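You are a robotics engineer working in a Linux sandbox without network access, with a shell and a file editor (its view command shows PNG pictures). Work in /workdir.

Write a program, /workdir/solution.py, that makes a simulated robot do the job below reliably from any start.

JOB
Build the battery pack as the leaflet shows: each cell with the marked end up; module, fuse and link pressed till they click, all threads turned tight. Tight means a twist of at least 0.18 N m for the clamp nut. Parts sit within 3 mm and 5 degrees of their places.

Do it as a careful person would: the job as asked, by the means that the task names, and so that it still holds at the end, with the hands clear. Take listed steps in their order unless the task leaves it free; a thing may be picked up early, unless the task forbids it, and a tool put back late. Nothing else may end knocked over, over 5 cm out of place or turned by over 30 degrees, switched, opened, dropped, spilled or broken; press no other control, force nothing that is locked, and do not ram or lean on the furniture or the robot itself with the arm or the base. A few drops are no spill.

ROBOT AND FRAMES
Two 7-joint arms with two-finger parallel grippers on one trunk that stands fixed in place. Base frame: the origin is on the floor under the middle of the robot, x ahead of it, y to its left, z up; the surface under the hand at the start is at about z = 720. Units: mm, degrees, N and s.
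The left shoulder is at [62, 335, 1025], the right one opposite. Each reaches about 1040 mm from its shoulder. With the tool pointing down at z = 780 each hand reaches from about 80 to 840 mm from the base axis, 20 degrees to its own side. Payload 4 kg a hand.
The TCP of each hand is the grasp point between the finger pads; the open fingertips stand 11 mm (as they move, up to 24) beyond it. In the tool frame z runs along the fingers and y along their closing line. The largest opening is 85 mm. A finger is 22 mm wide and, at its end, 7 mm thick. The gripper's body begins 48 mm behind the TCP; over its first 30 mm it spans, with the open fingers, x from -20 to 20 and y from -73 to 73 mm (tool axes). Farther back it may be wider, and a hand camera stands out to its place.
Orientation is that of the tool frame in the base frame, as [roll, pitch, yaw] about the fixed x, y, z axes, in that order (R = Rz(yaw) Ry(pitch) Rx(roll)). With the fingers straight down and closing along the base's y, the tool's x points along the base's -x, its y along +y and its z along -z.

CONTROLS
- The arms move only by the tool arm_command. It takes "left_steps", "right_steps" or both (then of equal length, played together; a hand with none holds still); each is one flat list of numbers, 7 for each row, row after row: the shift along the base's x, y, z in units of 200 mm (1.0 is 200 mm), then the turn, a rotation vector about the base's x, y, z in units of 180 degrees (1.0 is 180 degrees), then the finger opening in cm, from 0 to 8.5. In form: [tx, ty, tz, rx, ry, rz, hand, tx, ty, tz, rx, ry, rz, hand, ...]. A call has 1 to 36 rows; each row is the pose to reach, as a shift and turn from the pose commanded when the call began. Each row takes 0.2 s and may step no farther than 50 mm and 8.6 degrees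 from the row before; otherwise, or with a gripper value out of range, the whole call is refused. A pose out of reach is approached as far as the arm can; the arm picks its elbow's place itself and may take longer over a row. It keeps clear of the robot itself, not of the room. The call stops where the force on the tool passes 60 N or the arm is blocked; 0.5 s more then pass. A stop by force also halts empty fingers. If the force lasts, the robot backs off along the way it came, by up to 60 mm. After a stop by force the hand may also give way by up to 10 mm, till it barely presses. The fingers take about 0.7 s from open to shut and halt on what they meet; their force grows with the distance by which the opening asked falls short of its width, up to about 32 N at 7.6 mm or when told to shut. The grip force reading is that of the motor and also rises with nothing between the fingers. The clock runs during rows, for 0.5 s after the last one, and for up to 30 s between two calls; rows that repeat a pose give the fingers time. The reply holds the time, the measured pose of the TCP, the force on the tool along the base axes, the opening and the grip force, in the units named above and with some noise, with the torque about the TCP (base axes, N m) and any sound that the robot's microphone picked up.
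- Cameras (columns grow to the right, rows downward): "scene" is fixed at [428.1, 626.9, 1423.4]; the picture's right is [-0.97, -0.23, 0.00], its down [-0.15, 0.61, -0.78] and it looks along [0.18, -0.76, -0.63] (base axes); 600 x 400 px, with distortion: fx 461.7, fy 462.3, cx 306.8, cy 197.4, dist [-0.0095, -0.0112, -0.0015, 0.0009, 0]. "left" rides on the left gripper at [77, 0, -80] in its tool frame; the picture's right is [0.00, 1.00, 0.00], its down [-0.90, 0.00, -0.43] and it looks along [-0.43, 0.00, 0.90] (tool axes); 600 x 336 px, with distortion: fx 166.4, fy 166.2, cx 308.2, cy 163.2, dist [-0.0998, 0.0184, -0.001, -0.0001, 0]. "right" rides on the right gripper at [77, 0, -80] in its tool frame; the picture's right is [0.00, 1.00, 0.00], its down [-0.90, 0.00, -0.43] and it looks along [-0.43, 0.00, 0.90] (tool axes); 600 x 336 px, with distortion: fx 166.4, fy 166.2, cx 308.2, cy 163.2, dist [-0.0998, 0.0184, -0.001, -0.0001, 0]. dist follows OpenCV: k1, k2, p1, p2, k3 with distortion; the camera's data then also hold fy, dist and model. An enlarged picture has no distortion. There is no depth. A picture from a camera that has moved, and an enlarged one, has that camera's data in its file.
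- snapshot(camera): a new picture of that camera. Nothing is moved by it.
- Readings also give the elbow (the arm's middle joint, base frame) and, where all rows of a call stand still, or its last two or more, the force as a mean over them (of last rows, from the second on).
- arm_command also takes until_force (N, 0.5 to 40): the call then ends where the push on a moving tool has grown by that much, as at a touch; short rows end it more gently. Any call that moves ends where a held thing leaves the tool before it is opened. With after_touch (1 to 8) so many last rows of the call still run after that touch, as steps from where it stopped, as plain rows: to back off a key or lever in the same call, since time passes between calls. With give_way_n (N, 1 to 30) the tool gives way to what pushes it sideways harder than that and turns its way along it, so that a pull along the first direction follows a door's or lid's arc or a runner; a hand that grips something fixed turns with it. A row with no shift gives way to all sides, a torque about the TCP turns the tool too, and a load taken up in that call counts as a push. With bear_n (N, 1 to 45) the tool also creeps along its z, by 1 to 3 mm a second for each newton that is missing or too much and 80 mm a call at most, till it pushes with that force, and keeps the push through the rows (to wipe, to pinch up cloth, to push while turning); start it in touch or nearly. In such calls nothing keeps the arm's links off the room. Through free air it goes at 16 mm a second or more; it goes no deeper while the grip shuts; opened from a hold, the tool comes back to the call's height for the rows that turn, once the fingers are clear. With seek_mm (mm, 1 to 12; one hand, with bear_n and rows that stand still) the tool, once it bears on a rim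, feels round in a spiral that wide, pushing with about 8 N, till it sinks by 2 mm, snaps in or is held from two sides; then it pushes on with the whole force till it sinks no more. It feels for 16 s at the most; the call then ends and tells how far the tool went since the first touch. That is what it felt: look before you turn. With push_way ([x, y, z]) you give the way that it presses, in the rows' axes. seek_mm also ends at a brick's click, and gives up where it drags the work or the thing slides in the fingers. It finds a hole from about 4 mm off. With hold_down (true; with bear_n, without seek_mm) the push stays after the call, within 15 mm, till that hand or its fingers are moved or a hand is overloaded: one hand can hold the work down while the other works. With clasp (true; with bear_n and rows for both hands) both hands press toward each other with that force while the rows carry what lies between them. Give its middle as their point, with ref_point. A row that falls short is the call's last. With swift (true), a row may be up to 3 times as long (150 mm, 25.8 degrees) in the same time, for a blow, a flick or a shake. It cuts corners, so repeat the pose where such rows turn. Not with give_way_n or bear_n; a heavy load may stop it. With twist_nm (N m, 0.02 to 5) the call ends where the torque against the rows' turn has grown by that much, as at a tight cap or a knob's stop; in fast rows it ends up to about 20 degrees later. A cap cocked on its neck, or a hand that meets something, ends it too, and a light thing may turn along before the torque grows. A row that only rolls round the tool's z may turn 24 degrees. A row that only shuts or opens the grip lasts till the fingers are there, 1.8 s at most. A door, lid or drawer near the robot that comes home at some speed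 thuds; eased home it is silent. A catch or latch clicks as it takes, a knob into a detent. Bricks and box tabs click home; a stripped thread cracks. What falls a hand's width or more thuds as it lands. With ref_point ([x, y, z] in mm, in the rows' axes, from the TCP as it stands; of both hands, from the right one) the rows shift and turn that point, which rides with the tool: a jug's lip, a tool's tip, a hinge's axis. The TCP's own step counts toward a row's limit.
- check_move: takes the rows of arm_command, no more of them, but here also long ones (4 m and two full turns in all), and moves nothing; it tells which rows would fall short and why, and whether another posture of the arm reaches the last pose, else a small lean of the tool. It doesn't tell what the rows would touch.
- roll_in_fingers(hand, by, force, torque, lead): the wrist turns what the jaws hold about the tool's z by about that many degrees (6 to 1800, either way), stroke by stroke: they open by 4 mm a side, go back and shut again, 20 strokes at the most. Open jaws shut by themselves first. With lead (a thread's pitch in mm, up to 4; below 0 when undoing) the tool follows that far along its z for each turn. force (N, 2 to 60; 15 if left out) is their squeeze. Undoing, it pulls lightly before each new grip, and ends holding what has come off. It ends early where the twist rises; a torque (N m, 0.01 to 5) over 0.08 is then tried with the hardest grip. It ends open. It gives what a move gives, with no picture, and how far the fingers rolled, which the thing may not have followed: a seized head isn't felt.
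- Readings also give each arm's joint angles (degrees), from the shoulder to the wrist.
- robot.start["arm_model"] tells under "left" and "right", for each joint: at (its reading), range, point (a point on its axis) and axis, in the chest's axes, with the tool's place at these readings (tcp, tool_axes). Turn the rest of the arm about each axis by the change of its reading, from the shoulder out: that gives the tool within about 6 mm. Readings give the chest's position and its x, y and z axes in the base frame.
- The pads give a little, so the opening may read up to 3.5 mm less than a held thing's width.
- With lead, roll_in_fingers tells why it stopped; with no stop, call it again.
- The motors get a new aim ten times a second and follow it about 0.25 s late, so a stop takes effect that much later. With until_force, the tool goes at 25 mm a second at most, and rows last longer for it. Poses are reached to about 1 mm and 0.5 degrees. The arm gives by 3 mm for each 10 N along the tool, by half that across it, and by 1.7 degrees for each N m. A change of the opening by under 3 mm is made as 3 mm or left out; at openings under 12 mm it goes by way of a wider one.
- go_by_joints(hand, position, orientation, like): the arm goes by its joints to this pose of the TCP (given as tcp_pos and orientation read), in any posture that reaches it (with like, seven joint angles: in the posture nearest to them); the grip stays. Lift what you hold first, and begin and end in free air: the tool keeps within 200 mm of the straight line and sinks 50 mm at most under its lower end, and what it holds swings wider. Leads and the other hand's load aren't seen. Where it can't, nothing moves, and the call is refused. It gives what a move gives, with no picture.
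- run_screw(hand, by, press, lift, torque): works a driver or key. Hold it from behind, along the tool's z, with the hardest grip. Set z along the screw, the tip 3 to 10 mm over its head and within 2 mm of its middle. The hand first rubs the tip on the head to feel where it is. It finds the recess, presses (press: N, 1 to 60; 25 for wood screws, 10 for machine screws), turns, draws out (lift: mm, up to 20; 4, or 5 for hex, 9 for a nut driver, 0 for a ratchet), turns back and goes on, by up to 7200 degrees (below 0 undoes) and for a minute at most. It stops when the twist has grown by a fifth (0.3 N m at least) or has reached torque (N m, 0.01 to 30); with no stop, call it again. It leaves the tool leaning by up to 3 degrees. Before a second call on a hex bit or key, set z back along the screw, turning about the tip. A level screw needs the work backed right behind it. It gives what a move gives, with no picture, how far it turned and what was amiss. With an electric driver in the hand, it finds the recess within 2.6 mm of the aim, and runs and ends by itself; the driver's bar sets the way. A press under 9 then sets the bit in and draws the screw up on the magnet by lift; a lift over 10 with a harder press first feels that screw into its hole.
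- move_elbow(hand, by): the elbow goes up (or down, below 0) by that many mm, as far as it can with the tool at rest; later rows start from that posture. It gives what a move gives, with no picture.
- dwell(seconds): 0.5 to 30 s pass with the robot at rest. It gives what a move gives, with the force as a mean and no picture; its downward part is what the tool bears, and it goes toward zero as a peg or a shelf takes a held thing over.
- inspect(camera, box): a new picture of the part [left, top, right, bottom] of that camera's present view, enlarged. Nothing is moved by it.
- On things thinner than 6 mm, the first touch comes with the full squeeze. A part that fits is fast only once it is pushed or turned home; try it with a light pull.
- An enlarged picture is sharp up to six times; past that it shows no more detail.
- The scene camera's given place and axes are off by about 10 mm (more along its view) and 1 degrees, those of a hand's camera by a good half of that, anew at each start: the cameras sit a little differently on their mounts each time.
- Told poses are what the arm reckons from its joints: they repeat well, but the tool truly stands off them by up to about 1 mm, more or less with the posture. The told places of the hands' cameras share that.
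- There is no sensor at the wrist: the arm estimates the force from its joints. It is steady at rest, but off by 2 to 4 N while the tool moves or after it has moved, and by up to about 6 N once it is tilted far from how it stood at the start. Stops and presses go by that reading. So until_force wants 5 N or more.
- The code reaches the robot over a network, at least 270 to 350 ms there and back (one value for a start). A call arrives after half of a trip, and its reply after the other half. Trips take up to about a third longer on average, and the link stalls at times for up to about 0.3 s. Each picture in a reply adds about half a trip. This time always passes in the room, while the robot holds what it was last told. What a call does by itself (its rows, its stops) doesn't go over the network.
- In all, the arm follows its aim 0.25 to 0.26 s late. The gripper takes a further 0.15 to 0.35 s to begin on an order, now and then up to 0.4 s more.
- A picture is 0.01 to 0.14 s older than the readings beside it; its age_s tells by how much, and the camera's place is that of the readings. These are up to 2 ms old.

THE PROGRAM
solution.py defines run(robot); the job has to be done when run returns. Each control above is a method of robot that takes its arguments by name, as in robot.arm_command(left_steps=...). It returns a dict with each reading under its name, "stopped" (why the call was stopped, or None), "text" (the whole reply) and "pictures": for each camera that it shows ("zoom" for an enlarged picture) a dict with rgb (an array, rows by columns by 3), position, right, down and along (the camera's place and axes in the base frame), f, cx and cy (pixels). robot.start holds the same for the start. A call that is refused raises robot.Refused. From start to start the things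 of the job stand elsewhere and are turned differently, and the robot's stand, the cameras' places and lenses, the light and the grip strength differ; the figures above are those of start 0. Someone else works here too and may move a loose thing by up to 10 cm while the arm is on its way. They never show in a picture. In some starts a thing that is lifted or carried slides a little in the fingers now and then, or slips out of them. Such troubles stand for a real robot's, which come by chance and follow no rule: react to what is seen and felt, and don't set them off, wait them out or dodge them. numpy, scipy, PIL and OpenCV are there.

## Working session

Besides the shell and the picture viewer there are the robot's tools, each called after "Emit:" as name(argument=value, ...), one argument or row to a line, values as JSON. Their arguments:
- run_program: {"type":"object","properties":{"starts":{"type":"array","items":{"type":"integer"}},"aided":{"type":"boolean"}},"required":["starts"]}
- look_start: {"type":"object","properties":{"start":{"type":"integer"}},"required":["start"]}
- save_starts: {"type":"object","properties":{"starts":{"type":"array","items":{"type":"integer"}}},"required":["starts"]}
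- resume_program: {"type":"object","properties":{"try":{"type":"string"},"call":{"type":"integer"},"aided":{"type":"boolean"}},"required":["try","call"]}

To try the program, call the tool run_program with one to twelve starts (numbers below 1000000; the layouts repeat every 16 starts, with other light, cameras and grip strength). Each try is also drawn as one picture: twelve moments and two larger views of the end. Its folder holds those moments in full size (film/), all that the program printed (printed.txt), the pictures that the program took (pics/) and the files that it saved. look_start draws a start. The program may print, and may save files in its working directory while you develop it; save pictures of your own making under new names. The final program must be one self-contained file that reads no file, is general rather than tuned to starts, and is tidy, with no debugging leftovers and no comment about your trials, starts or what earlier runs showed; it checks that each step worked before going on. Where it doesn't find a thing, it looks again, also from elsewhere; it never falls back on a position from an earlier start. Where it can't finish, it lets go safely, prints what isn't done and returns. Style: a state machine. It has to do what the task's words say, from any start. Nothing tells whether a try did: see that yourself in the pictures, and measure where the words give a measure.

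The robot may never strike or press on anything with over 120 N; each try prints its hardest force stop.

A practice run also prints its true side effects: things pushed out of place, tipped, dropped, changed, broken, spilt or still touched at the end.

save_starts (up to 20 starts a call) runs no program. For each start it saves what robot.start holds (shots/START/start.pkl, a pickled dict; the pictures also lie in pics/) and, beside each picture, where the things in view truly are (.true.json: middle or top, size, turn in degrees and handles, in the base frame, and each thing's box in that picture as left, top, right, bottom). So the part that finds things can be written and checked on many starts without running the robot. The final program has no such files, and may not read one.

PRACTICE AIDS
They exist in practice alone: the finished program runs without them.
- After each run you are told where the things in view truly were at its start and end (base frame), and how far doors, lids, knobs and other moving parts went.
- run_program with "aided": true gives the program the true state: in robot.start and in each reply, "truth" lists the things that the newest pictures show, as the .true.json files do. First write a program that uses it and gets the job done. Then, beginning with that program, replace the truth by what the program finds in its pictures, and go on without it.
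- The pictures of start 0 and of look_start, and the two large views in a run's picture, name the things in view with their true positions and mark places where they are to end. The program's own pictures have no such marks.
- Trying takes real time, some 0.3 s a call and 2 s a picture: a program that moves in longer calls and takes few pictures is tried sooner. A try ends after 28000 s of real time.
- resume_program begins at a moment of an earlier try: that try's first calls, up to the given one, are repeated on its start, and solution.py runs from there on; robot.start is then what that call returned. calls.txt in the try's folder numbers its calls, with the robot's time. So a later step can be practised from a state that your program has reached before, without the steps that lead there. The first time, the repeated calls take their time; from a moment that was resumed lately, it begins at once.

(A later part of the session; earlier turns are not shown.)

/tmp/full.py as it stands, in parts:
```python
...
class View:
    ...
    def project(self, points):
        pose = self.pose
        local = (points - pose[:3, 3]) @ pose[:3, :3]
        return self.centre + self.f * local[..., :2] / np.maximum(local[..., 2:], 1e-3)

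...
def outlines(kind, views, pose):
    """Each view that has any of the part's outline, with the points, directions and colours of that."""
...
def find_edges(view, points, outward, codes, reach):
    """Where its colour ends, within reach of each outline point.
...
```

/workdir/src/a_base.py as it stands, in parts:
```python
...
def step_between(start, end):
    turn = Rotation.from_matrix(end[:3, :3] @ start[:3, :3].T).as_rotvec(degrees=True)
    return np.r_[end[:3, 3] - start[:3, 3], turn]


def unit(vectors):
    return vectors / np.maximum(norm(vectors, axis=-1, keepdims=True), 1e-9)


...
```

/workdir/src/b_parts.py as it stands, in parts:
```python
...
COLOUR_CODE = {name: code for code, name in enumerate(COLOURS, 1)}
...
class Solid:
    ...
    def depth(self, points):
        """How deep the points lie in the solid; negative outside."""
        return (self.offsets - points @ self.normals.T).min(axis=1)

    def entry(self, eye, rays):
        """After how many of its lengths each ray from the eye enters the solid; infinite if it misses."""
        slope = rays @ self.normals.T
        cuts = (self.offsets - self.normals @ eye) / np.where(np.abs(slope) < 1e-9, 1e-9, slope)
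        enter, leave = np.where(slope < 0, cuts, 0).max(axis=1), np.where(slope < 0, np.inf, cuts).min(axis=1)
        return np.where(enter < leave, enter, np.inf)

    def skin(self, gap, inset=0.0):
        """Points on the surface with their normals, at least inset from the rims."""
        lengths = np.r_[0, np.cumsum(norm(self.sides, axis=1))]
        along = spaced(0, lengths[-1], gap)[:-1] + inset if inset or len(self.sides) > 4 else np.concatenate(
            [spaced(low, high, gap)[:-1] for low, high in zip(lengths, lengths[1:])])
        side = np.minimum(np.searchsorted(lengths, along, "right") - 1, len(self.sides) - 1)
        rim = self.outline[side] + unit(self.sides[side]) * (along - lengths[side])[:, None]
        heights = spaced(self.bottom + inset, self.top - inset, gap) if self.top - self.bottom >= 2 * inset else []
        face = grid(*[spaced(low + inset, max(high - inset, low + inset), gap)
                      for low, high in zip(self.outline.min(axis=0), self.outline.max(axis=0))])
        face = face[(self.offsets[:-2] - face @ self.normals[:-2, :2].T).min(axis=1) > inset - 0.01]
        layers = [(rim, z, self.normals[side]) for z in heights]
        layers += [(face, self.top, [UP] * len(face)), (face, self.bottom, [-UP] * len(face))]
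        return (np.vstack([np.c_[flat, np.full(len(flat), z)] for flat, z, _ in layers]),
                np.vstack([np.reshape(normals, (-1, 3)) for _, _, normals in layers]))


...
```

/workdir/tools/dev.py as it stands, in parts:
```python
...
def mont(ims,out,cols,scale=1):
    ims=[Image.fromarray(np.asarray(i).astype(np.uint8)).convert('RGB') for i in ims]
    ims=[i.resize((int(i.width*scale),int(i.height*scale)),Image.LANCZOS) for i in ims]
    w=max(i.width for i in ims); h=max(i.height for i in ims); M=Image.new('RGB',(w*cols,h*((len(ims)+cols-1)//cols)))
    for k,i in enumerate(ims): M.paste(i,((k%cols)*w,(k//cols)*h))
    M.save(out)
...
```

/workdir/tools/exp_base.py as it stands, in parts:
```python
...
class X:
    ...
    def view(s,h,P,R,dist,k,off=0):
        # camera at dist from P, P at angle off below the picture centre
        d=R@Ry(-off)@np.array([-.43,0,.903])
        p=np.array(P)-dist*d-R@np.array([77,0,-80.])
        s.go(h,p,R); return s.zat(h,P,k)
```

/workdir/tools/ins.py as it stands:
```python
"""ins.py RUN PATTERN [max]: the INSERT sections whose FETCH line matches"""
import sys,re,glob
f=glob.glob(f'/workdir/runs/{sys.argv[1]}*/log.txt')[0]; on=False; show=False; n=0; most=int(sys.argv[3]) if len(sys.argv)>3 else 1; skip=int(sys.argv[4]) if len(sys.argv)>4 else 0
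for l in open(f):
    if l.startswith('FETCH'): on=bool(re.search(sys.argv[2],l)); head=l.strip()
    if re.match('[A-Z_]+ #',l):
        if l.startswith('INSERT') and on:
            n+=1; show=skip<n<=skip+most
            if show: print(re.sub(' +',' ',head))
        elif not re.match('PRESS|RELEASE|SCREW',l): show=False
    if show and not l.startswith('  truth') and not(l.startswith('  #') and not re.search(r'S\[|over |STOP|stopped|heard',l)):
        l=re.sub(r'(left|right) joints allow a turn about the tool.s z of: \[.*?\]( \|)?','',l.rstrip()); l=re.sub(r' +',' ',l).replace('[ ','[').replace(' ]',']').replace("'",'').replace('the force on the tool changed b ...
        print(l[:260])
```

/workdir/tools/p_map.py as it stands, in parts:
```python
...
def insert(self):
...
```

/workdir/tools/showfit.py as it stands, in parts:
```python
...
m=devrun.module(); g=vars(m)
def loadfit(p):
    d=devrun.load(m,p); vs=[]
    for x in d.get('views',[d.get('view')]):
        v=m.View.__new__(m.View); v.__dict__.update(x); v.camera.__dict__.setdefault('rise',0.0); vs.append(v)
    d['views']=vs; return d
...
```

```bash
cd /workdir; for f in runs/039_*/log.txt; do echo == $f; grep -h '^MAP' $f | sed 's/ F[0-9-]*//g; s/([-0-9]*,[-0-9]*)>//g' | cut -c1-250; done
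```

```text
== runs/039_start419/log.txt
MAP guard module lean 15 (0.3,0.2) 5.1; (1.9,0.4) 5.2; (-2.3,0.5) 5.4; (-0.2,3.0) 5.4; (-0.6,-2.0) 5.3; (0.4,0.7) 5.5; (-1.5,-0.1) 5.8; (-0.3,1.5) 6.6; (-0.3,-0.5) 5.6; (0.2,0.6) 5.3
MAP press 9:5.1 13:3.7 18:-0.1*
MAP fuse lean -45 (0.3,0.4) 8.5; (1.7,0.3) 11.7; (-1.7,-0.0) 12.0; (0.3,2.5) 12.0; (0.5,-1.3) 11.8; (1.3,0.2) 11.8; (-0.8,0.6) 11.8; (0.3,0.5) 8.8; (0.3,-0.4) 9.1; (0.0,0.3) 8.5
MAP press 9:8.2 13:5.7 18:4.7 23:3.7 28:3.2
MAP link lean -55 (0.2,-0.1) 0.8; (2.3,0.1) 8.6; (-1.8,0.0) 8.5; (0.5,1.7) 8.5; (0.2,-2.2) 8.5; (0.7,-0.1) 0.7; (-1.3,-0.0) 0.7; (0.9,0.8) 8.7; (0.4,-0.8) 8.2; (0.3,0.2) 8.8
MAP press 9:8.5 13:8.1 18:8.0 23:8.0 28:7.8
== runs/039_start420/log.txt
MAP guard module lean -15 (-0.2,0.7) 5.7; (2.8,0.6) 7.1; (-1.5,0.5) 5.8; (-0.1,2.6) 7.2; (0.6,-1.6) 7.3; (1.2,0.4) 7.2; (-0.3,0.6) 6.2; (-0.7,1.3) 6.6; (-0.3,0.3) 6.0; (-0.1,0.8) 5.7
MAP press 9:5.4 13:5.0 18:3.5 23:0.2*
MAP fuse lean -55 (0.1,0.5) 11.6; (2.0,0.3) 8.2; (-2.2,0.9) 11.7; (0.0,2.5) 11.5; (0.6,-1.7) 11.5; (1.6,0.6) 8.5; (-0.8,0.2) 11.5; (-0.1,1.0) 11.3; (-0.0,-0.4) 11.6; (0.4,-0.1) 11.5
MAP press 9:11.3 13:11.2 18:11.1 23:10.4 28:-13.7
MAP fuse lean -55 (0.2,0.3) 11.3; (2.1,0.5) 11.3; (-1.9,0.3) 11.2; (0.1,2.2) 11.5; (0.1,-1.6) 11.2; (1.4,-0.4) 8.9; (-0.6,0.6) 11.2; (0.0,1.2) 11.2; (0.1,-0.4) 11.0; (-0.5,1.0) 11.2
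MAP press 9:10.8 13:10.6 18:10.3 23:-6.9 28:-20.6
MAP fuse lean -55 (-0.0,-0.1) 8.9; (1.6,0.6) 11.0; (-1.8,0.4) 11.3; (0.4,2.2) 10.6; (0.2,-1.9) 10.9; (0.8,-0.1) 10.8; (-0.4,0.0) 8.0; (-0.4,0.9) 10.4; (0.8,-1.1) 9.6; (-0.0,0.1) 9.6
MAP press 9:9.4 13:9.4 18:8.0 23:-9.2 28:-19.3
== runs/039_start422/log.txt
MAP guard module lean 15 (0.0,-0.3) 0.9; (2.4,0.1) 7.1; (-2.0,-0.2) 7.1; (0.3,1.7) 1.5; (-0.2,-1.7) 2.9; (1.0,0.4) 3.4; (-0.8,0.1) 2.6; (-0.1,1.6) 3.2; (-0.1,-0.6) 7.2; (-0.2,0.4) 7.0
MAP press 9:6.9 13:6.8 18:6.7 23:6.6 28:5.8
MAP fuse lean 45 (0.3,0.7) 6.0; (2.2,0.1) 5.8; (-2.4,0.3) 6.2; (-0.3,2.7) 6.2; (-0.7,-1.5) 6.3; (0.8,0.7) 6.4; (-1.3,0.8) 6.5; (0.1,1.6) 6.5; (-0.4,-0.3) 6.7; (-0.3,0.8) 6.7
MAP press 9:6.3 13:4.8 18:0.2*
MAP link lean -45 (0.4,0.0) 1.2; (2.5,-0.0) 8.9; (-1.9,0.1) 9.0; (0.2,2.0) 9.1; (0.4,-2.0) 1.4; (1.1,0.2) 9.1; (-1.2,0.8) 9.0; (0.1,1.4) 9.3; (0.6,-1.3) 1.3; (0.5,-0.1) 9.1
MAP press 9:8.9 13:8.8 18:8.4 23:8.2 28:7.9
== runs/039_start423/log.txt
MAP guard module lean 30 (-0.1,0.7) 6.6; (2.2,0.2) 7.2; (-1.2,-0.1) 7.7; (-0.0,2.3) 7.4; (-0.7,-1.5) 7.3; (1.1,0.7) 7.4; (-0.5,0.1) 7.2; (0.1,0.9) 7.0; (0.2,0.0) 6.6; (0.3,0.7) 6.9
MAP press 9:5.9 13:5.4 18:3.5 23:3.4 28:3.0
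MAP fuse lean 45 (0.2,0.2) 12.2; (2.3,0.0) 12.0; (-2.4,1.0) 11.9; (0.2,1.9) 11.9; (-0.1,-2.2) 12.1; (0.7,0.2) 12.1; (-1.0,-0.1) 11.9; (0.2,1.1) 11.9; (-0.1,-0.7) 11.9; (0.0,-0.2) 11.9
MAP press 9:11.5 13:11.4 18:11.1 23:10.6 28:9.1
MAP fuse lean -55 (0.4,0.2) 1.5; (0.9,0.5) 1.6; (-2.2,0.5) 1.5; (0.1,2.2) 1.3; (0.6,-1.4) 1.3; (1.1,0.6) 1.5; (-0.4,0.4) 1.3; (0.1,1.2) 1.4; (-0.1,-0.7) 1.5; (0.1,0.1) 1.2
MAP press 9:1.1 13:1.0 18:0.7 23:0.5 28:0.1
== runs/039_start425/log.txt
MAP guard module lean 15 (-0.3,0.3) 8.8; (1.9,-0.0) 9.0; (-2.0,0.1) 8.6; (0.4,2.3) 8.6; (0.3,-1.8) 8.7; (1.3,0.3) 8.7; (-1.0,0.1) 8.8; (-0.6,1.1) 8.7; (-0.7,-0.9) 7.6; (-0.2,0.5) 8.0
MAP press 9:7.0 13:6.5 18:2.4*
MAP fuse lean -55 (0.3,0.1) 11.4; (1.8,-0.0) 11.5; (-1.3,0.4) 11.4; (0.0,1.8) 11.6; (0.1,-1.6) 10.8; (1.5,0.6) 11.5; (-1.5,0.8) 11.5; (1.7,1.7) 11.5; (0.7,-0.8) 11.3; (-0.1,0.3) 11.3
MAP press 9:11.1 13:11.0 18:10.9 23:10.8 28:7.2
== runs/039_start430/log.txt
MAP guard module lean -15 (0.5,0.2) 6.9; (2.6,0.7) 7.1; (-1.8,0.2) 7.0; (-0.1,2.9) 7.1; (0.3,-1.3) 6.0; (1.5,0.3) 7.0; (-0.7,-0.1) 7.1; (-0.3,1.3) 6.9; (0.6,-0.7) 6.4; (0.5,0.1) 6.8
MAP press 9:6.9 13:6.8 18:6.1 23:4.4 28:3.6
```

```bash
cd /workdir; for r in 403 406 407 414; do echo == $r; python3 tools/ins.py 038_start$r '(fuse|link)>(fuse|link)' 3 | cut -c1-200 | grep -v '^INSERT\|label\|^ tq'; done
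```

```text
== 403
FETCH #698 t1820 fuse>fuse [ 583.98 -303.63 724.5 ] r-45/-51:0.3 r-45/-2:3.5
 fit 709_o33 check_hold fuse step [0.58 0. 0.53 -0. -0. 0.] [0.96] err [-0.89 -0.18 -0.99] tilt 0.1/0
 #713 r {uf8} w28.8 F[2 2 0] e[-0.4 0.6 -0.] S[-0.4 0.6 13.5]0.1deg
 #714 r {uf8} w28.8 F[2 1 -1] e[0.1 0.5 6.8] S[0.1 0.4 4.9]0.4deg STOP10: TOUCH
 #715 r {bear_n: 9} w28.8 F[-2 -1 9] e[0.2 0.3 -0.6] S[0.3 0.3 4.4]0.7deg
 #716 r w28.8 F[1 0 -1] e[0. 0. 0.] S[0.3 0.3 4.4]0.7deg
PRESS #716 t1855
 #717 r {bear_n: 18} w28.8 F[6 3 17] e[-1. -0.2 -4.] S[-0.5 0.1 0.9]2.0deg heard: snap
 #719 r w28.8 F[1 2 -5] e[0.9 0. 1.7] S[0.3 0.2 2.4]1.6deg
RELEASE #719 t1861
FETCH #741 t1910 link>link [537.69 99.8 726. ] l-55/-120:0.2 l-55/-2:1.6
 fit 755_o35 check_hold link step [-0.9 -0.01 -0.66 -0. -0. 0.] [0.62] err [0.22 -0.5 -0.91] tilt 0.3/0
 #759 l {uf8} w22.0 F[-1 0 2] e[0. -0.5 0.2] S[0. -0.6 12.6]0.2deg
 #760 l {uf8} w22.0 F[-1 0 3] e[0.1 -0.2 10.7] S[0.2 -0.3 8.8]0.4deg STOP8: TOUCH
 #761 l {bear_n: 9} w22.0 F[-4 1 9] e[0.4 -1.4 0.2] S[0.6 -1.4 9.]0.4deg
 #762 l {bear_n: 9, seek_mm: 2.5} w22.0 F[-1 0 3] e[-2.8 1.2 -2.1] S[-2.8 0.9 1.3]0.6deg the left tool went since the first touch: [-3.1, 2.4, -7.8] | STOP2: it sank and bears again, or is held from t
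 #763 l w22.0 F[-1 1 3] e[0. -0.3 0.1] S[-0.5 -0.2 1.4]0.6deg
PRESS #763 t1962
 #764 l {bear_n: 18} w22.0 F[3 -1 18] e[-0.3 -0.3 -1.6] S[-0.6 -0.3 -0.]1.5deg heard: snap
 #766 l w22.0 F[-1 2 4] e[0.2 0. 0.2] S[-0.5 -0.3 0.]1.1deg
RELEASE #766 t1968
== 406
FETCH #740 t1794 fuse>fuse [551.94 -63.18 724.5 ] r+45/70:0.3 r+45/-178:2.7
 fit 755_o32 check_hold fuse step [-0.1 0.01 -0.04 0. 0. 0.] [0.55] err [-0.82 0.66 -0.16] tilt 0.2/0
 fit 755_o33 check_hold fuse step [0.14 0.01 1.61 0. 7.14 -0.] [1.] err [1.2 0.72 -1.11] tilt 7.3/0
 #759 r {uf8} w28.8 F[2 0 1] e[0.2 -0.1 0.5] S[0.2 -0.2 14.]0.0deg
 #760 r {uf8} w28.8 F[1 0 2] e[0.1 0.2 13.3] S[0.1 0.1 11.3]0.1deg STOP7: TOUCH
 #761 r {bear_n: 9} w28.8 F[0 -2 9] e[0.4 0.5 -0.2] S[0.5 0.4 11.2]0.3deg
 #762 r {bear_n: 9, seek_mm: 2.5} w28.8 F[1 0 3] e[-4.7 -1.7 -5.4] S[-4.5 -1.4 0.4]1.3deg the right tool went since the first touch: [-5.1, -2.3, -11.1] | STOP2: it sank and bears again, or is held fr
 #763 r w28.8 F[1 0 2] e[0.2 0.2 0.] S[-0.5 0.1 0.4]1.3deg
PRESS #763 t1852
 #764 r {bear_n: 18} w29.3 F[3 2 18] e[-0.3 0.5 -1.3] S[-0.6 0.5 -0.2]3.0deg
 #765 r w29.3 F[0 0 3] e[0.3 0.7 0.] S[-0.2 1.2 -0.1]3.2deg
 fit 766_o34 check_hold fuse step [0.47 0.01 0.48 0. 0.05 0.] [0.98] err [3.03 1.62 -1.68] tilt 3.4/10
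RELEASE #766 t1857
 fit 769_o35 stands_at fuse step [0. 0. 0. 0. 0. 0.] [0.] err [19.02 1.06 17.78] tilt 3.2/114
 fit 778_o36 stands_at fuse step [1.19 -0.17 0.25 -0.09 0.47 -0.07] [0.] err [20.17 0.88 18.03] tilt 2.8/114
PRINT Setback in release: the fuse is not in its seat
== 407
FETCH #723 t1756 fuse>fuse [ 549.14 -223.01 724.5 ] r+45/48:1.0 r+45/173:2.6
 fit 736_o40 check_hold fuse step [0.01 0.01 0.02 -0. -0. 0.] [0.55] err [0.03 0.32 0.73] tilt 0.1/1
 fit 736_o41 check_hold fuse step [0.58 0.01 2.2 -0. 10.53 0.] [1.] err [2.97 -0.02 -0.3] tilt 10.6/1
 #741 r {uf8} w28.9 F[0 -1 2] e[0.8 -0. 1.3] S[0.8 0. 14.8]0.1deg
 #742 r {uf8} w28.9 F[0 0 2] e[0.4 0.2 16.7] S[0.4 0.2 14.8]0.2deg STOP5: TOUCH
 #743 r {bear_n: 9} w28.9 F[-1 -1 9] e[0.9 0.1 -0.4] S[1.1 0. 14.6]0.7deg
 #744 r {bear_n: 9, seek_mm: 2.5} w28.9 F[1 0 8] e[-0.1 -1.4 5.3] S[0.2 0.1 14.3]0.7deg the right tool went since the first touch: [-1.0, -1.6, -0.3]
PRINT Setback in insert: the fuse does not find its way in
FETCH #723 t1756 fuse>fuse [ 549.14 -223.01 724.5 ] r+45/48:1.0 r+45/173:2.6
 fit 751_o42 check_hold fuse step [-0.08 0.01 0.01 -0. 0.02 0.] [1.] err [2.86 0.1 -0.77] tilt 0.1/10
 #756 r {uf8} w28.9 F[0 -2 0] e[-0.6 -0.4 0.2] S[-0.5 -0.4 13.7]0.1deg
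 #757 r {uf8} w28.9 F[-1 -1 0] e[-0.4 -0.6 5.8] S[-0.3 -0.6 3.8]0.1deg STOP11: TOUCH
 #758 r {bear_n: 9} w28.9 F[-4 -2 5] e[-1.5 0.7 -8.4] S[-1.5 0.7 -4.6]0.2deg
 #759 r w28.9 F[-1 0 0] e[-0.1 0. 0.9] S[-1.6 0.6 -3.7]0.1deg
PRESS #759 t1833
 #760 r {bear_n: 18} w28.9 F[0 0 20] e[-1.3 -1.1 -0.8] S[-2.3 -0.3 -4.8]1.8deg
 #761 r w28.9 F[-1 -1 -1] e[-0.5 0. 1.] S[-2.8 -0.3 -3.9]1.7deg
 fit 762_o43 check_hold fuse step [0.02 0. 0. -0. 0. 0.] [1.] err [2.41 0.92 -1.24] tilt 1.7/9
RELEASE #762 t1838
 fit 765_o44 stands_at fuse step [0. 0. 0. 0. 0. 0.] [0.] err [17.26 -0.51 17.05] tilt 1.7/102
 fit 773_o45 stands_at fuse step [0.93 -0.35 0.29 0.31 0.12 -0.2] [0.] err [18.18 -0.83 17.35] tilt 1.8/102
PRINT Setback in release: the fuse is not in its seat
== 414
FETCH #947 t2240 fuse>fuse [537.69 125.8 724.5 ] l-55/-90:0.3 l-55/-1:1.6
 fit 962_o39 check_hold fuse step [0.42 0. 0.72 -0. 0.01 0.] [0.98] err [0.62 0.36 -0.31] tilt 0.2/1
 #966 l {uf8} w28.7 F[0 -1 -1] e[0.4 0.1 0.2] S[0.4 0. 13.7]0.1deg
 #967 l {uf8} w28.7 F[1 -1 -2] e[0.6 -0.2 14.1] S[0.6 -0.2 12.2]0.4deg STOP7: TOUCH
 #968 l {bear_n: 9} w28.7 F[-3 1 9] e[1.1 -1. 0.] S[1.2 -1. 12.2]0.5deg
 #969 l {bear_n: 9, seek_mm: 2.5} w28.7 F[1 -3 0] e[1. 0. -0.8] S[0.6 0.3 5.1]1.6deg the left tool went since the first touch: [-0.2, 1.0, -6.3] | STOP2: it sank and bears again, or is held from two s
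 #970 l w28.7 F[1 -2 0] e[0. 0. 0.] S[-0.1 0.2 5.1]1.6deg
PRESS #970 t2300
 #971 l {bear_n: 18} w28.7 F[5 -3 16] e[-1.5 0.4 -5.2] S[-1.2 0.4 0.6]0.7deg heard: snap
 #973 l w28.7 F[3 -1 3] e[-0.3 0.1 -0.2] S[-1.4 0.5 0.5]1.1deg
RELEASE #973 t2306
FETCH #997 t2355 link>link [ 523.46 -155.4 726. ] l-55/-180:0.5 l-55/-1:1.4
 fit 1010_o41 check_hold link step [-1.93 -0. -1.71 -0. -0.01 -0.] [0.78] err [1.94 -0.06 -1.21] tilt 0.1/1
 #1014 l {uf8} w22.0 F[0 -2 0] e[-0.5 -0.2 0.] S[-0.5 -0.2 12.5]0.1deg
 #1015 l {uf8} w22.0 F[-1 0 3] e[-0.3 -0.2 2.7] S[-0.3 -0.2 0.8]0.2deg
 #1016 l {bear_n: 9} w22.0 F[-3 1 9] e[-0.4 -0.5 2.6] S[-0.3 -0.5 0.8]0.5deg
 #1017 l w22.0 F[0 -1 2] e[0. 0. 0.] S[-0.3 -0.5 0.8]0.5deg
PRESS #1017 t2399
 #1018 l {bear_n: 18} w22.0 F[1 -1 19] e[-0.9 0.4 -0.8] S[-1. -0.2 0.5]2.1deg
 #1019 l w22.0 F[-2 0 4] e[0.1 -0.1 0.5] S[-0.9 -0.3 1.]2.2deg
 fit 1020_o42 check_hold link step [0.01 0. -0.22 -0. -0.01 -0.] [0.86] err [1.95 -0.34 -0.96] tilt 2.3/2
RELEASE #1020 t2405
 fit 1023_o43 stands_at link step [-0.28 -0.2 0.62 0.54 0.08 -0.32] [0.66] err [0.78 -0.41 -0.18] tilt 2.0/0
```

```bash
cd /workdir; cat tools/showfit.py | head -30; python3 tools/showfit.py 038_start407 736_o40 736_o41 751_o42 762_o43
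```

```text
"""showfit.py RUN tag [tag...] : draws guess (white) and result (magenta) on the views"""
import sys; sys.path.insert(0,'/workdir/tools')
import devrun,dev,numpy as np,glob
m=devrun.module(); g=vars(m)
def loadfit(p):
    d=devrun.load(m,p); vs=[]
    for x in d.get('views',[d.get('view')]):
        v=m.View.__new__(m.View); v.__dict__.update(x); v.camera.__dict__.setdefault('rise',0.0); vs.append(v)
    d['views']=vs; return d
if __name__=='__main__':
    ims=[]
    for tag in sys.argv[2:]:
        if tag.startswith('-'): continue
        d=loadfit(glob.glob(f'/workdir/runs/{sys.argv[1]}*/fits/{tag}*.pkl')[0])
        for v in d['views']:
            if 'kind' in d: ims.append(dev.draw(g,v,[(d['kind'],d['guess'],(255,255,255)),(d['kind'],d['r'][0],(255,0,255))]))
            else: ims.append(dev.draw(g,v,[(m.CRADLE,d['near'],(255,255,255))]))
            if '-r' in sys.argv: ims.append(v.rgb)
            if '-c' in sys.argv: ims.append(dev.PAL[v.colours])
    dev.mont(ims,'/tmp/fit.png',3 if '-r' in sys.argv and '-c' in sys.argv else 2)
```

View /tmp/fit.png

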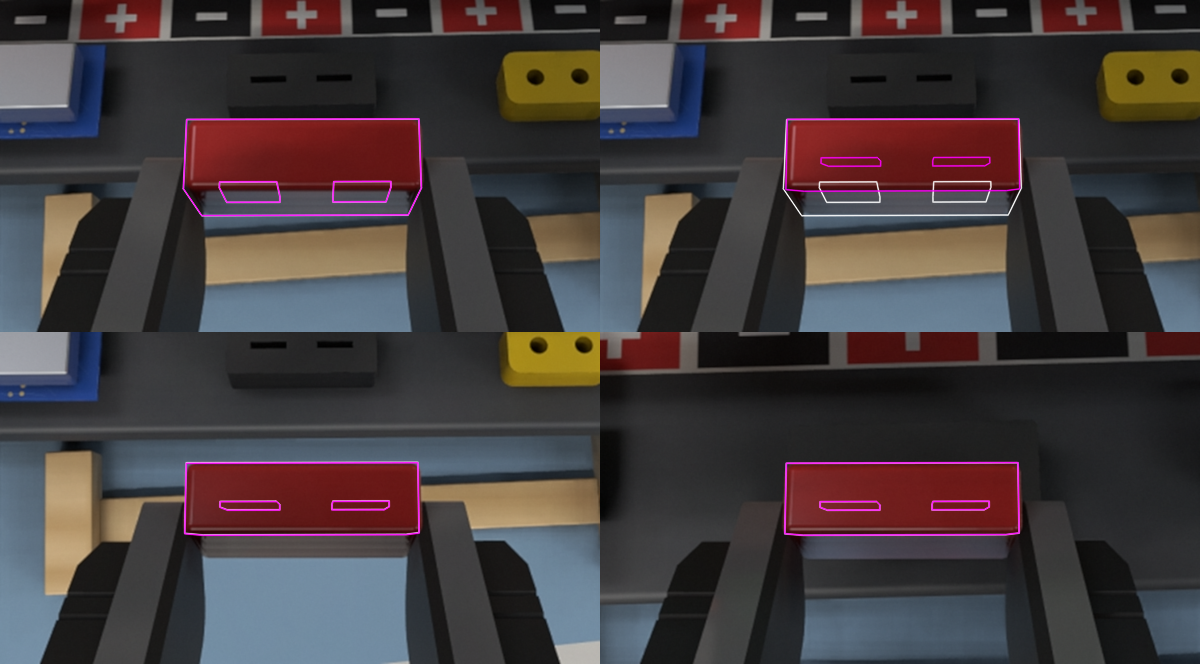

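```bash
cd /workdir; sed -n 1,215p src/c_vision.py
```

```text
# ---------------------------------------------------------------- finding things in pictures

def likeness(kind, views, turn, places, most=400):
    """How well the part, so turned, fits the views at each of these places: about 1 at best."""
    points, normals, codes = kind.spots
    points, normals, halo, halo_normals = (apply(turn, each) for each in (points, normals, *kind.halo))
    chosen = sample(np.flatnonzero((points[:, 2] > kind.buried) & (normals[:, 2] > -0.9)), most)
    points, normals, codes = points[chosen], normals[chosen], codes[chosen]
    halo, halo_normals = sample(halo, most // 2), sample(halo_normals, most // 2)
    groups = 1.0 * (codes[:, None] == np.unique(codes))
    credit, seen = np.zeros((2, len(places), groups.shape[1]))
    spill, around = np.zeros((2, len(places)))
    for view in views:
        shown = view.shows(places, margin=np.ptp(points, axis=0).max() / 2)
        toward = unit(view.pose[:3, 3] - places[shown])
        colours = view.colour_at(view.project(places[shown, None] + points))
        weights = np.maximum(toward @ normals.T - 0.15, 0) * (colours != HIDDEN)
        credit[shown] += (weights * ((colours == codes) - 0.5 * (colours == COLOUR_CODE["mat"]))) @ groups
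        seen[shown] += weights @ groups
        colours = view.colour_at(view.project(places[shown, None] + halo))
        weights = (np.abs(toward @ halo_normals.T) < 0.5) & (colours != HIDDEN)
        spill[shown] += (weights & (colours == COLOUR_CODE[kind.colour])).sum(axis=1)
        around[shown] += weights.sum(axis=1)
    shares = np.sqrt(seen)
    return dot(shares, credit / (seen + 0.5)) / (shares.sum(axis=1) + 0.1) - 0.8 * spill / (around + 1)


def likeness_at(kind, views, pose):
    return likeness(kind, views, shifted(pose, -pose[:3, 3]), pose[None, :3, 3])[0]


def coloured_places(colour, views, places, margin):
    """Those places near which the colour shows in a fair share of the views."""
    votes, voters = np.zeros((2, len(places)))
    offsets = grid([-margin, 0, margin], [-margin, 0, margin], [0])
    for view in views:
        shown = np.flatnonzero(view.shows(places))
        colours = view.colour_at(view.project(places[shown, None] + offsets))
        votes[shown] += (colours == COLOUR_CODE[colour]).any(axis=1)
        voters[shown] += (colours != HIDDEN).all(axis=1)
    return places[votes > 0.45 * voters]


def search(kind, views, area, rests, most=1):
    """The likeliest poses, well apart, with their likeness. A rest is a height with the turns to try there."""
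    found = []
    for height, turns in rests:
        places = coloured_places(kind.colour, views, np.c_[area, np.full(len(area), height)], 0.42 * kind.size[0])
        rough = sample(places, 20000 // len(turns))
        if len(places):
            scores = np.array([likeness(kind, views, turn, rough, 50) for turn in turns])
            leads = np.argsort(-scores, axis=None)[:15 + 6 * most]
            for which in np.unique(leads // len(rough)):
                near = cKDTree(rough[leads[leads // len(rough) == which] % len(rough)]).query(places)[0] < 14
                found += [(score, shifted(turns[which], place))
                          for score, place in zip(likeness(kind, views, turns[which], places[near]), places[near])]
    best = []
    for score, pose in sorted(found, key=lambda entry: -entry[0]):
        if len(best) < most and all(norm(pose[:2, 3] - other[:2, 3]) > 17 for _, other in best):
            best.append((score, pose))
    return best


def outline_points(kind, solid, pose, view):
    """Points where a vivid colour ends on the outline of one solid of a part.

    Returns the points, the directions out of that colour in the picture, and the colour's codes.
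    """
    pixels = view.project(apply(pose, solid.corners))
    starts = cv2.convexHull(pixels.astype(np.float32), returnPoints=False).ravel()
    ends = np.roll(starts, -1)
    sides = pixels[ends] - pixels[starts]
    lengths = np.r_[0, np.cumsum(norm(solid.corners[ends] - solid.corners[starts], axis=1))]
    along = spaced(0.4, lengths[-1] - 0.4, max(lengths[-1] / 160, 1.2))
    side = np.searchsorted(lengths, along) - 1
    share = ((along - lengths[side]) / np.diff(lengths)[side])[:, None]
    points = solid.corners[starts[side]] * (1 - share) + solid.corners[ends[side]] * share
    outward = unit(sides[side, ::-1] * [1, -1])
    outward *= np.sign(dot(outward, pixels[starts[side]] - pixels.mean(axis=0)))[:, None]
    camera = inv(pose) @ view.pose
    eye, aside = camera[:3, 3], 0.4 * outward @ camera[:3, :2].T
    inner, outer = kind.colours_along(eye, np.vstack([points - aside, points + aside]) - eye).reshape(2, -1)
    keep = (inner == COLOUR_CODE[solid.colour]) & (outer != inner)
    if COLOUR_CODE[solid.colour] not in VIVID:
        inner, outward, keep = outer, -outward, keep & np.isin(outer, VIVID)
    return apply(pose, points[keep]), outward[keep], inner[keep]


def outlines(kind, views, pose):
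    """Each view that has any of the part's outline, with the points, directions and colours of that."""
    found = []
    for view in views:
        pieces = [outline_points(kind, solid, pose, view) for solid in kind.solids if solid.colour]
        found.append((view, *map(np.concatenate, zip(*pieces))))
    return [outline for outline in found if len(outline[1])]


def find_edges(view, points, outward, codes, reach):
    """Where its colour ends, within reach of each outline point.

    Returns the points that could be seen, the normals of the planes from the camera through their
    edges, and which of them had an edge.
    """
    scale = view.f / norm(points.mean(axis=0) - view.pose[:3, 3])
    band = int(np.clip(round(scale), 2, 5))
    offsets = np.arange(-int(reach * scale) - 2 * band, int(reach * scale) + 2 * band + 1)
    centres = view.project(points)
    colours = view.colour_at(centres[:, None] + offsets[:, None] * outward[:, None])
    sums = [np.cumsum(mask, axis=1) for mask in (colours == codes[:, None], colours == HIDDEN)]
    inner, middle, outer = sums[0][:, :-2 * band], sums[0][:, band:-band], sums[0][:, 2 * band:]
    fall = (2 * middle - inner - outer) / band * (sums[1][:, 2 * band:] == sums[1][:, :-2 * band])
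    cuts = offsets[band:-band] + 0.5
    best = np.argmax(fall - 0.3 * np.abs(cuts) / cuts[-1], axis=1)
    edges = centres + cuts[best, None] * outward
    profile = view.rgb_at(edges[:, None] + np.linspace(-2.5, 2.5, 11)[:, None] * outward[:, None])
    contrast = profile[:, :1] - profile[:, -1:]
    inside = np.clip(dot(profile - profile[:, -1:], contrast) / (dot(contrast, contrast) + 1), 0, 1)
    edges += (inside.sum(axis=1) / 2 - 2.75)[:, None] * outward
    planes = unit(np.c_[outward, -dot(outward, edges - view.centre) / view.f] @ view.pose[:3, :3].T)
    found = fall.max(axis=1) > 0.7
    seen = found | (view.colour_at(centres) != HIDDEN)
    return points[seen], planes[seen], found[seen]


def snap_outline(kind, views, guess, spread):
    """Of many poses spread round the guess, the one with most of its outline near an edge of its colour."""
    pose, best = guess, np.zeros(6)
    for narrowing, band in ((1.0, 1.3), (0.35, 0.9), (0.12, 0.6)):
        tries = np.vstack([best, best + narrowing * np.random.default_rng(0).normal(size=(1200, 6))])
        steps, found = (tries - best) @ spread, outlines(kind, views, pose)
        every = 1 + sum(len(outline[1]) for outline in found) // 300
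        hits = [np.zeros((len(steps), 1))]
        for view, *outline in found:
            points, outward, codes = (each[::every] for each in outline)
            pixels = view.project(points + steps[:, None, :3] + np.cross(np.radians(steps[:, None, 3:]), points - pose[:3, 3]))
            across = outward * max(band * view.f / norm(pose[:3, 3] - view.pose[:3, 3]), 1.5)
            inner, outer = view.colour_at(pixels - across), view.colour_at(pixels + across)
            hits.append((inner == codes) & (outer != codes) & (outer != HIDDEN))
        winner = np.argmax(np.hstack(hits).mean(axis=1) - 0.012 * dot(tries, tries))
        pose, best = stepped(pose, steps[winner]), tries[winner]
    return pose


def fit_outline(kind, views, guess, play, axes=np.eye(3), reach=2.0):
    """Moves the part till its outlines lie on the edges in the views.

    play tells how far the guess may be off, along and about the given axes. Returns the pose and the
    share of the visible outline that lies on an edge.
    """
    spread = np.kron(np.eye(2), axes.T) * np.array(play, float)[:, None]
    pose, prior, share = snap_outline(kind, views, guess, spread), inv(spread).T, 0.0
    for reach in np.maximum(reach * np.array([1, 1, 0.6, 0.35, 0.2]), 1.2):
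        rows = [np.zeros((0, 8))]
        for view, *outline in outlines(kind, views, pose):
            points, planes, found = find_edges(view, *outline, reach)
            levers = np.radians(np.cross(points - pose[:3, 3], planes))
            rows.append(np.c_[planes, levers, dot(planes, view.pose[:3, 3] - points), found])
        rows = np.vstack(rows)
        slopes, gaps = rows[rows[:, 7] > 0, :6], rows[rows[:, 7] > 0, 6]
        if len(gaps) < 8:
            return pose, 0.0
        step, moved = np.zeros(6), step_between(guess, pose)
        for width in reach * np.array([0.8, 0.4, 0.25]):
            weights = np.sqrt(160 * len(views) / max(len(gaps), 60) / (1 + ((gaps - slopes @ step) / width) ** 2))
            step = np.linalg.lstsq(np.vstack([slopes * weights[:, None], prior]),
                                   np.r_[gaps * weights, -prior @ moved], rcond=None)[0]
        pose, share = stepped(pose, step), np.sum(np.abs(gaps - slopes @ step) < 0.8) / len(rows)
    return pose, share


def stands_at(kind, views, pose):
    """Whether the views show the part at this pose, not leaning."""
    lean = 0.1 if kind.long else 2
    found, share = fit_outline(kind, views, pose, [1.5, 1.5, 1, lean, lean, 1.5])
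    step = step_between(pose, found)
    return share > (0.62 if len(views) == 1 else 0.45) and norm(step[:2]) < 4.5 and norm(step[3:5]) < 7


def pin_contrast(kind, views, pose):
    """How clearly a part's pins stand out from what lies beside them: 0 to 1."""
    contrasts = [np.zeros(1)]
    for view, pin in itertools.product(views, kind.solids[1:] if kind.pins else []):
        aside = np.ptp(pin.outline[:, 1]) / 2 + 1.8
        points = grid([0], pin.outline[:, 1].mean() + [-aside, 0, aside], spaced(pin.bottom + 2.5, pin.top - 2, 1))
        eye = apply(inv(pose), view.pose[:3, 3])
        hidden = kind.solids[0].entry(eye, points - eye) < 1
        pixels = view.project(apply(pose, points))
        seen = ~(hidden | (view.colour_at(pixels) == HIDDEN)).reshape(3, -1).any(axis=0)
        left, middle, right = view.rgb_at(pixels.reshape(3, -1, 2))
        contrasts.append(np.sqrt(np.maximum(dot(middle - left, middle - right), 0))[seen])
    return min(np.concatenate(contrasts).mean() / 60, 1)


def fit_part(kind, views, guess, play, reach=2.0):
    """Fits a lying part and finds which way round it lies. Returns its pose, likeness and share of outline."""
    pose, share = fit_outline(kind, views, guess, play, reach=reach)
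    if len(kind.lookalikes) > 1:
        pose = max((pose @ turn for turn in kind.lookalikes),
                   key=lambda pose: likeness_at(kind, views, pose) + pin_contrast(kind, views, pose))
    return pose, likeness_at(kind, views, pose), share


# ---------------------------------------------------------------- the cradle's label

LABEL_HEIGHT = TABLE + PLATE
LABEL_CORNERS = grid([-14, 14], [-104, 104], [0, 22])
MARKS = [(slot % 2 == 1, pose) for slot, y in enumerate(SLOT_Y)
         for pose in (frame(0, y, 0), frame(8.1, y, 13.8, pitch=-90))]
MARK_CORNERS = np.vstack([apply(pose, grid([-6, 6], [-12, 12], [0])) for _, pose in MARKS])
ROW_BOX = np.array([[(8.5, -116, 0), (36, 116, 70)]])
FINGERTIPS = np.array([(11, 46.7, 8.6), (11, -46.7, 8.6)])
ROUND_FINGERTIPS = grid([11], [-68, 68], [-28, 28])
FINE = 0.25     # spacing of the samples in which marks are looked for
```

```bash
cd /workdir; grep -n -A40 '^MAP press' runs/039_start430/log.txt | grep -v 'label' | cut -c1-170 | grep 'fit\|over\|truth\|PRINT' | head -20; ls runs/039_start430/pics | tail -12
```

```text
129-  fit 148_o2 stands_at guard module step [ 0.72  0.64 -0.38  4.36  2.    0.5 ] [0.9] err [ 0.37  1.08 -0.8 ] tilt 6.8/12
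132-  #150 t257 r  p[ 399.7 -519.7 1018.8] w30.0 F[1 2 0] e[-0.3  0.3 -0.7] over 242.4 
133-  #152 t267 l  p[650.8  77.7 894.8] w0.0 F[-1  1  1] e[ 0.1 -0.4 -0.3] over 116.9 
134-  #153 t269 l  p[664.8  52.7 887.9] w0.0 F[-1  1  2] e[-0.2 -0.2  0. ] over 110.0 
136-  #156 t272 l  p[665.1  52.  837. ] w0.0 F[-2  1  2] e[-0.3 -0.4 -0.5] over 59.5 
137-  #157 t273 l  p[665.3  52.7 799.1] w0.0 F[-2  0  2] e[-0.1  0.3  0. ] over 21.6 
138-  #158 t277 l {'until_force': 8} p[666.3  52.5 781.3] w0.0 F[0 0 3] e[0.9 0.1 7.8] over 3.8 stopped in row 11 (left hand): the force on the tool changed by as much as
139-  #159 t280 l {'bear_n': 20} p[665.   52.8 781.1] w0.0 F[ 1  0 22] e[-0.4  0.4 -0.2] over 3.6 
140-  #160 t284 l {'bear_n': 32} p[664.6  53.  781. ] w0.0 F[ 3 -1 34] e[ 6.3 -2.7 16.9] over 3.5 
141-  #161 t289 l {'bear_n': 45} p[664.5  53.5 781.3] w0.0 F[0 1 2] e[10.  -4.  26.7] over 3.8 stops so far: 1 | stopped in row 15 (left hand): the arm was blocked; the c
142-  #162 t290 l  p[664.6  53.4 781.2] w0.0 F[-1  1  4] e[ 0.1 -0.1 -0.1] over 3.7 stops so far: 1
143-  #163 t292 l  p[664.2  53.2 840.3] w0.0 F[-1  1 -1] e[-0.3 -0.3 -1. ] over 62.8 stops so far: 1
144-PRINT Setback in press_home: the guard module does not click home
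145-  truth [('cradle', [691, 0, 765], 0), ('cell', [489, 292, 752], 0), ('cell', [713, 323, 752], 0), ('cell', [497, 250, 752], 0), ('cell', [665, 273, 758], 180), ('cel
359_zoom.json
359_zoom.png
362_zoom.json
362_zoom.png
365_zoom.json
365_zoom.png
369_zoom.json
369_zoom.png
372_zoom.json
372_zoom.png
378_zoom.json
378_zoom.png
```

```bash
cd /workdir; python3 tools/showfit.py 039_start430 148_o2 -r; grep -n 'check_hold' runs/039_start430/log.txt | head -3; T=$(grep 'check_hold' runs/039_start430/log.txt | head -1 | awk '{print $2}'); python3 tools/showfit.py 039_start430 $T 148_o2 -r
```

```text
85:  fit 106_o1 check_hold guard module step [-0.7   0.01 -0.38 -0.    0.    0.  ] [0.94] err [0.54 1.8  0.29] tilt 0.1/0
```

View /tmp/fit.png

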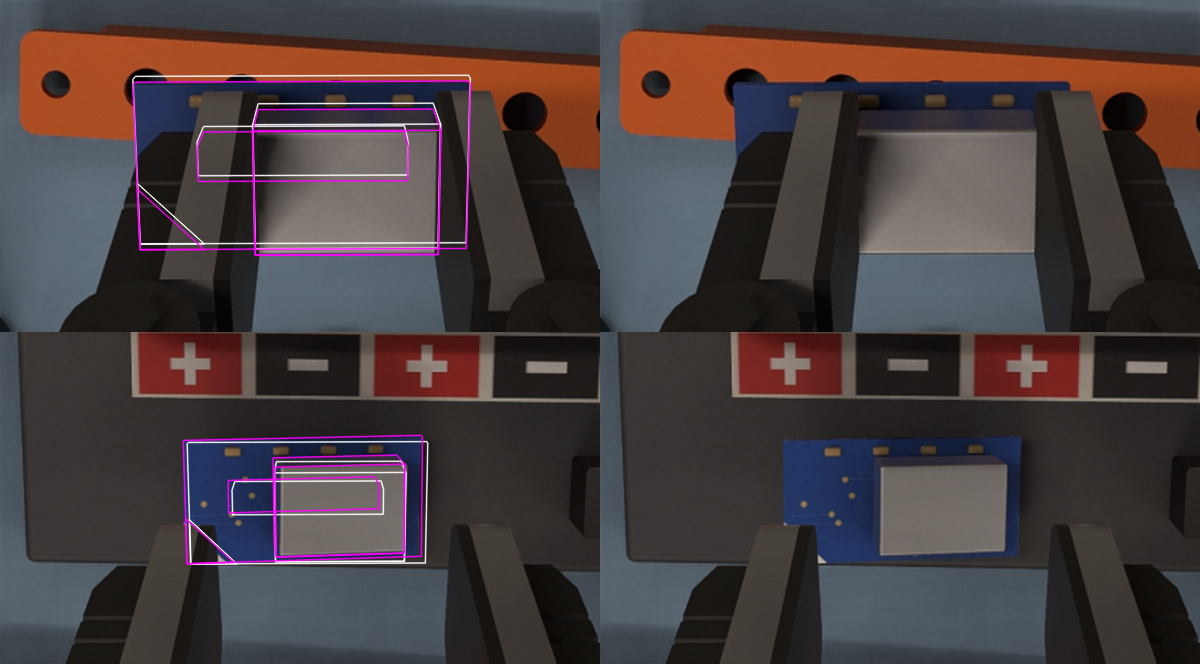

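```bash
cd /workdir; cp -r src bak/src_ctx10a; python3 - <<'E'
p='src/b_parts.py'; s=open(p).read()
s=s.replace('''    def skin(self, gap, inset=0.0):''','''    def grazed(self, eye, rays):
        """Whether each ray from the eye meets a flat face so slantwise that this mirrors what lies beyond."""
        points = eye + np.minimum(self.entry(eye, rays), 1e3)[:, None] * rays
        faces = np.argmin(self.offsets - points @ self.normals.T, axis=1)
        return (len(self.sides) == 4) & (self.depth(points) > -0.01) & (dot(self.normals[faces], unit(rays)) > -0.3)

    def skin(self, gap, inset=0.0):''')
open(p,'w').write(s)
p='src/c_vision.py'; s=open(p).read()
s=s.replace('''    keep = (inner == COLOUR_CODE[solid.colour]) & (outer != inner)
''','''    keep = (inner == COLOUR_CODE[solid.colour]) & (outer != inner) & ~solid.grazed(eye, points - 3 * aside - eye)
''')
open(p,'w').write(s)
E
cat > /tmp/reg.py <<'E'
import sys,glob,collections; sys.path.insert(0,'/workdir/tools')
from showfit import *
T=collections.defaultdict(list)
for p in sorted(glob.glob('/workdir/runs/03[89]_*/fits/*_[op][0-9]*.pkl')):
    d=loadfit(p)
    if d['kind'] in (m.CELL,m.NUT) or not d['truth']: continue
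    f=m.fit_outline if '_o' in p.split('/')[-1] else m.fit_part
    r=f(d['kind'],d['views'],d['guess'],d['play'],*d['a'],**d['k'])
    st=m.step_between(d['r'][0],r[0])
    T[d['kind'].name,d['who']].append((np.linalg.norm(st[:3]),np.linalg.norm(st[3:]),d['r'][-1],r[-1]))
    if np.linalg.norm(st[:3])>0.7 or np.linalg.norm(st[3:])>1.5 or r[-1]<d['r'][-1]-0.15: print(p.split('runs/')[1],d['who'],d['kind'].name,st,'%.2f>%.2f'%(d['r'][-1],r[-1]))
for k,v in T.items(): print(k,len(v),np.mean(v,0))
E
time tools/py /tmp/reg.py | cut -c1-170
```

```text
038_start403/fits/755_o35.pkl check_hold link [-0.    0.02 -0.13 -0.    0.01  0.  ] 0.62>0.41
038_start406/fits/319_p11.pkl confirm contact strip [ 0.8   0.72 -0.72  5.4  -2.42  1.66] 0.12>0.11
038_start406/fits/403_p12.pkl confirm contact strip [ 2.79  2.22  0.12 -0.64  1.31 -0.5 ] 0.38>0.43
038_start406/fits/755_o33.pkl check_hold fuse [-1.25 -0.04  0.59 -0.22  7.17 -0.01] 1.00>1.00
038_start406/fits/862_p27.pkl confirm fuse [ 1.15  0.09 -0.01 -0.    0.    1.84] 0.42>0.51
038_start407/fits/736_o41.pkl check_hold fuse [-1.8   0.21  0.6   1.24 10.57  0.01] 1.00>1.00
038_start414/fits/1010_o41.pkl check_hold link [ 0.06 -0.   -0.67  0.    0.01 -0.  ] 0.78>0.53
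038_start414/fits/953_p27.pkl confirm fuse [-0.   -0.75  0.   -0.   -0.   -0.16] 0.97>1.00
039_start420/fits/178_o4.pkl check_hold fuse [-1.78  0.02  0.4   0.01  0.83  0.  ] 0.98>0.96
039_start420/fits/333_o10.pkl check_hold fuse [-3.52  0.06  1.42 -0.16 -7.86 -0.05] 0.86>1.00
039_start420/fits/472_o13.pkl check_hold fuse [ 0.   -0.9  -0.42  0.    0.   -0.  ] 0.51>1.00
039_start420/fits/472_o14.pkl check_hold fuse [ 0.02 -1.48  2.87 -8.86 -0.03  0.02] 0.96>1.00
039_start420/fits/487_o16.pkl check_hold fuse [-2.88  0.03  1.31 -0.11 -9.38 -0.01] 0.96>0.96
039_start422/fits/378_o6.pkl stands_at link [ 1.97 -0.86  0.2  -0.55 -6.54  0.21] 0.36>0.45
039_start423/fits/184_o4.pkl check_hold fuse [-1.62  0.08  0.28  0.52 10.17  0.  ] 0.91>1.00
039_start423/fits/330_o8.pkl check_hold clamp [-0.01 -0.18  2.25 -1.67  0.01 -0.01] 0.41>0.48
039_start423/fits/345_o9.pkl check_hold fuse [ 0.02  0.    0.38 -0.   -0.    0.  ] 0.70>0.39
039_start425/fits/177_o3.pkl check_hold fuse [-0.02  0.    0.82  0.   -0.01 -0.  ] 0.61>0.96
039_start425/fits/225_o5.pkl stands_at fuse [ 4.75  0.04  1.63 -0.31  0.69 -0.36] 0.00>0.09
('clamp', 'confirm') 28 [0.   0.   0.86 0.86]
('clamp', 'check_hold') 14 [0.16 0.12 0.73 0.74]
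('clamp', 'stands_at') 9 [0.   0.   0.79 0.79]
('contact strip', 'confirm') 25 [0.26 0.36 0.66 0.66]
('contact strip', 'check_hold') 15 [0.   0.01 0.76 0.75]
('contact strip', 'stands_at') 9 [0.07 0.   0.92 0.91]
('guard module', 'confirm') 47 [0.   0.   0.89 0.89]
('fuse', 'confirm') 52 [0.1  0.16 0.84 0.86]
('link', 'confirm') 21 [0.21 0.3  0.84 0.84]
('guard module', 'check_hold') 55 [0.   0.   0.86 0.86]
('guard module', 'stands_at') 6 [0.   0.   0.89 0.89]
('fuse', 'check_hold') 28 [0.74 1.96 0.77 0.9 ]
('link', 'check_hold') 9 [0.13 0.   0.73 0.67]
('fuse', 'stands_at') 17 [0.3  0.05 0.08 0.09]
('link', 'stands_at') 5 [0.45 1.38 0.38 0.39]
real	0m20.990s
user	0m19.627s
sys	0m1.271s
```

```bash
cd /workdir; cat > tools/refit.py <<'E'
"""refit.py RUN/tag ... : runs the fit anew, draws the result with the outline points used (green = edge found)"""
import sys; sys.path.insert(0,'/workdir/tools')
from showfit import *
import cv2
ims=[]
for a in sys.argv[1:]:
    run,tag=a.split('/'); p=glob.glob(f'/workdir/runs/{run}*/fits/{tag}*.pkl')[0]; d=loadfit(p)
    f=m.fit_outline if '_o' in p.split('/')[-1] else m.fit_part
    r=f(d['kind'],d['views'],d['guess'],d['play'],*d['a'],**d['k']); print(a,m.step_between(d['guess'],r[0]),r[1:])
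    for v in d['views']:
        im=np.ascontiguousarray(v.rgb).astype(np.uint8).copy()
        for view,*o in m.outlines(d['kind'],[v],r[0]):
            pts,pl,found=m.find_edges(view,*o,1.2)
            for q,fd in zip(view.project(pts),found): cv2.circle(im,tuple(int(c) for c in q),2,(0,255,0) if fd else (255,0,255),-1)
        ims.append(im)
dev.mont(ims,'/tmp/fit.png',2)
E
python3 tools/refit.py 038_start403/755_o35 038_start414/1010_o41 039_start423/345_o9 039_start425/177_o3
```

```text
038_start403/755_o35 [ 0.35  0.    0.93  0.    0.   -0.  ] (np.float64(0.4074074074074074),)
038_start414/1010_o41 [ 0.66 -0.01  1.84  0.    0.01 -0.  ] (np.float64(0.5294117647058824),)
039_start423/345_o9 [-0.04  0.   -0.12  0.   -0.   -0.  ] (np.float64(0.391304347826087),)
039_start425/177_o3 [ 0.23 -0.02  0.76  0.    0.   -0.  ] (np.float64(0.9565217391304348),)
```

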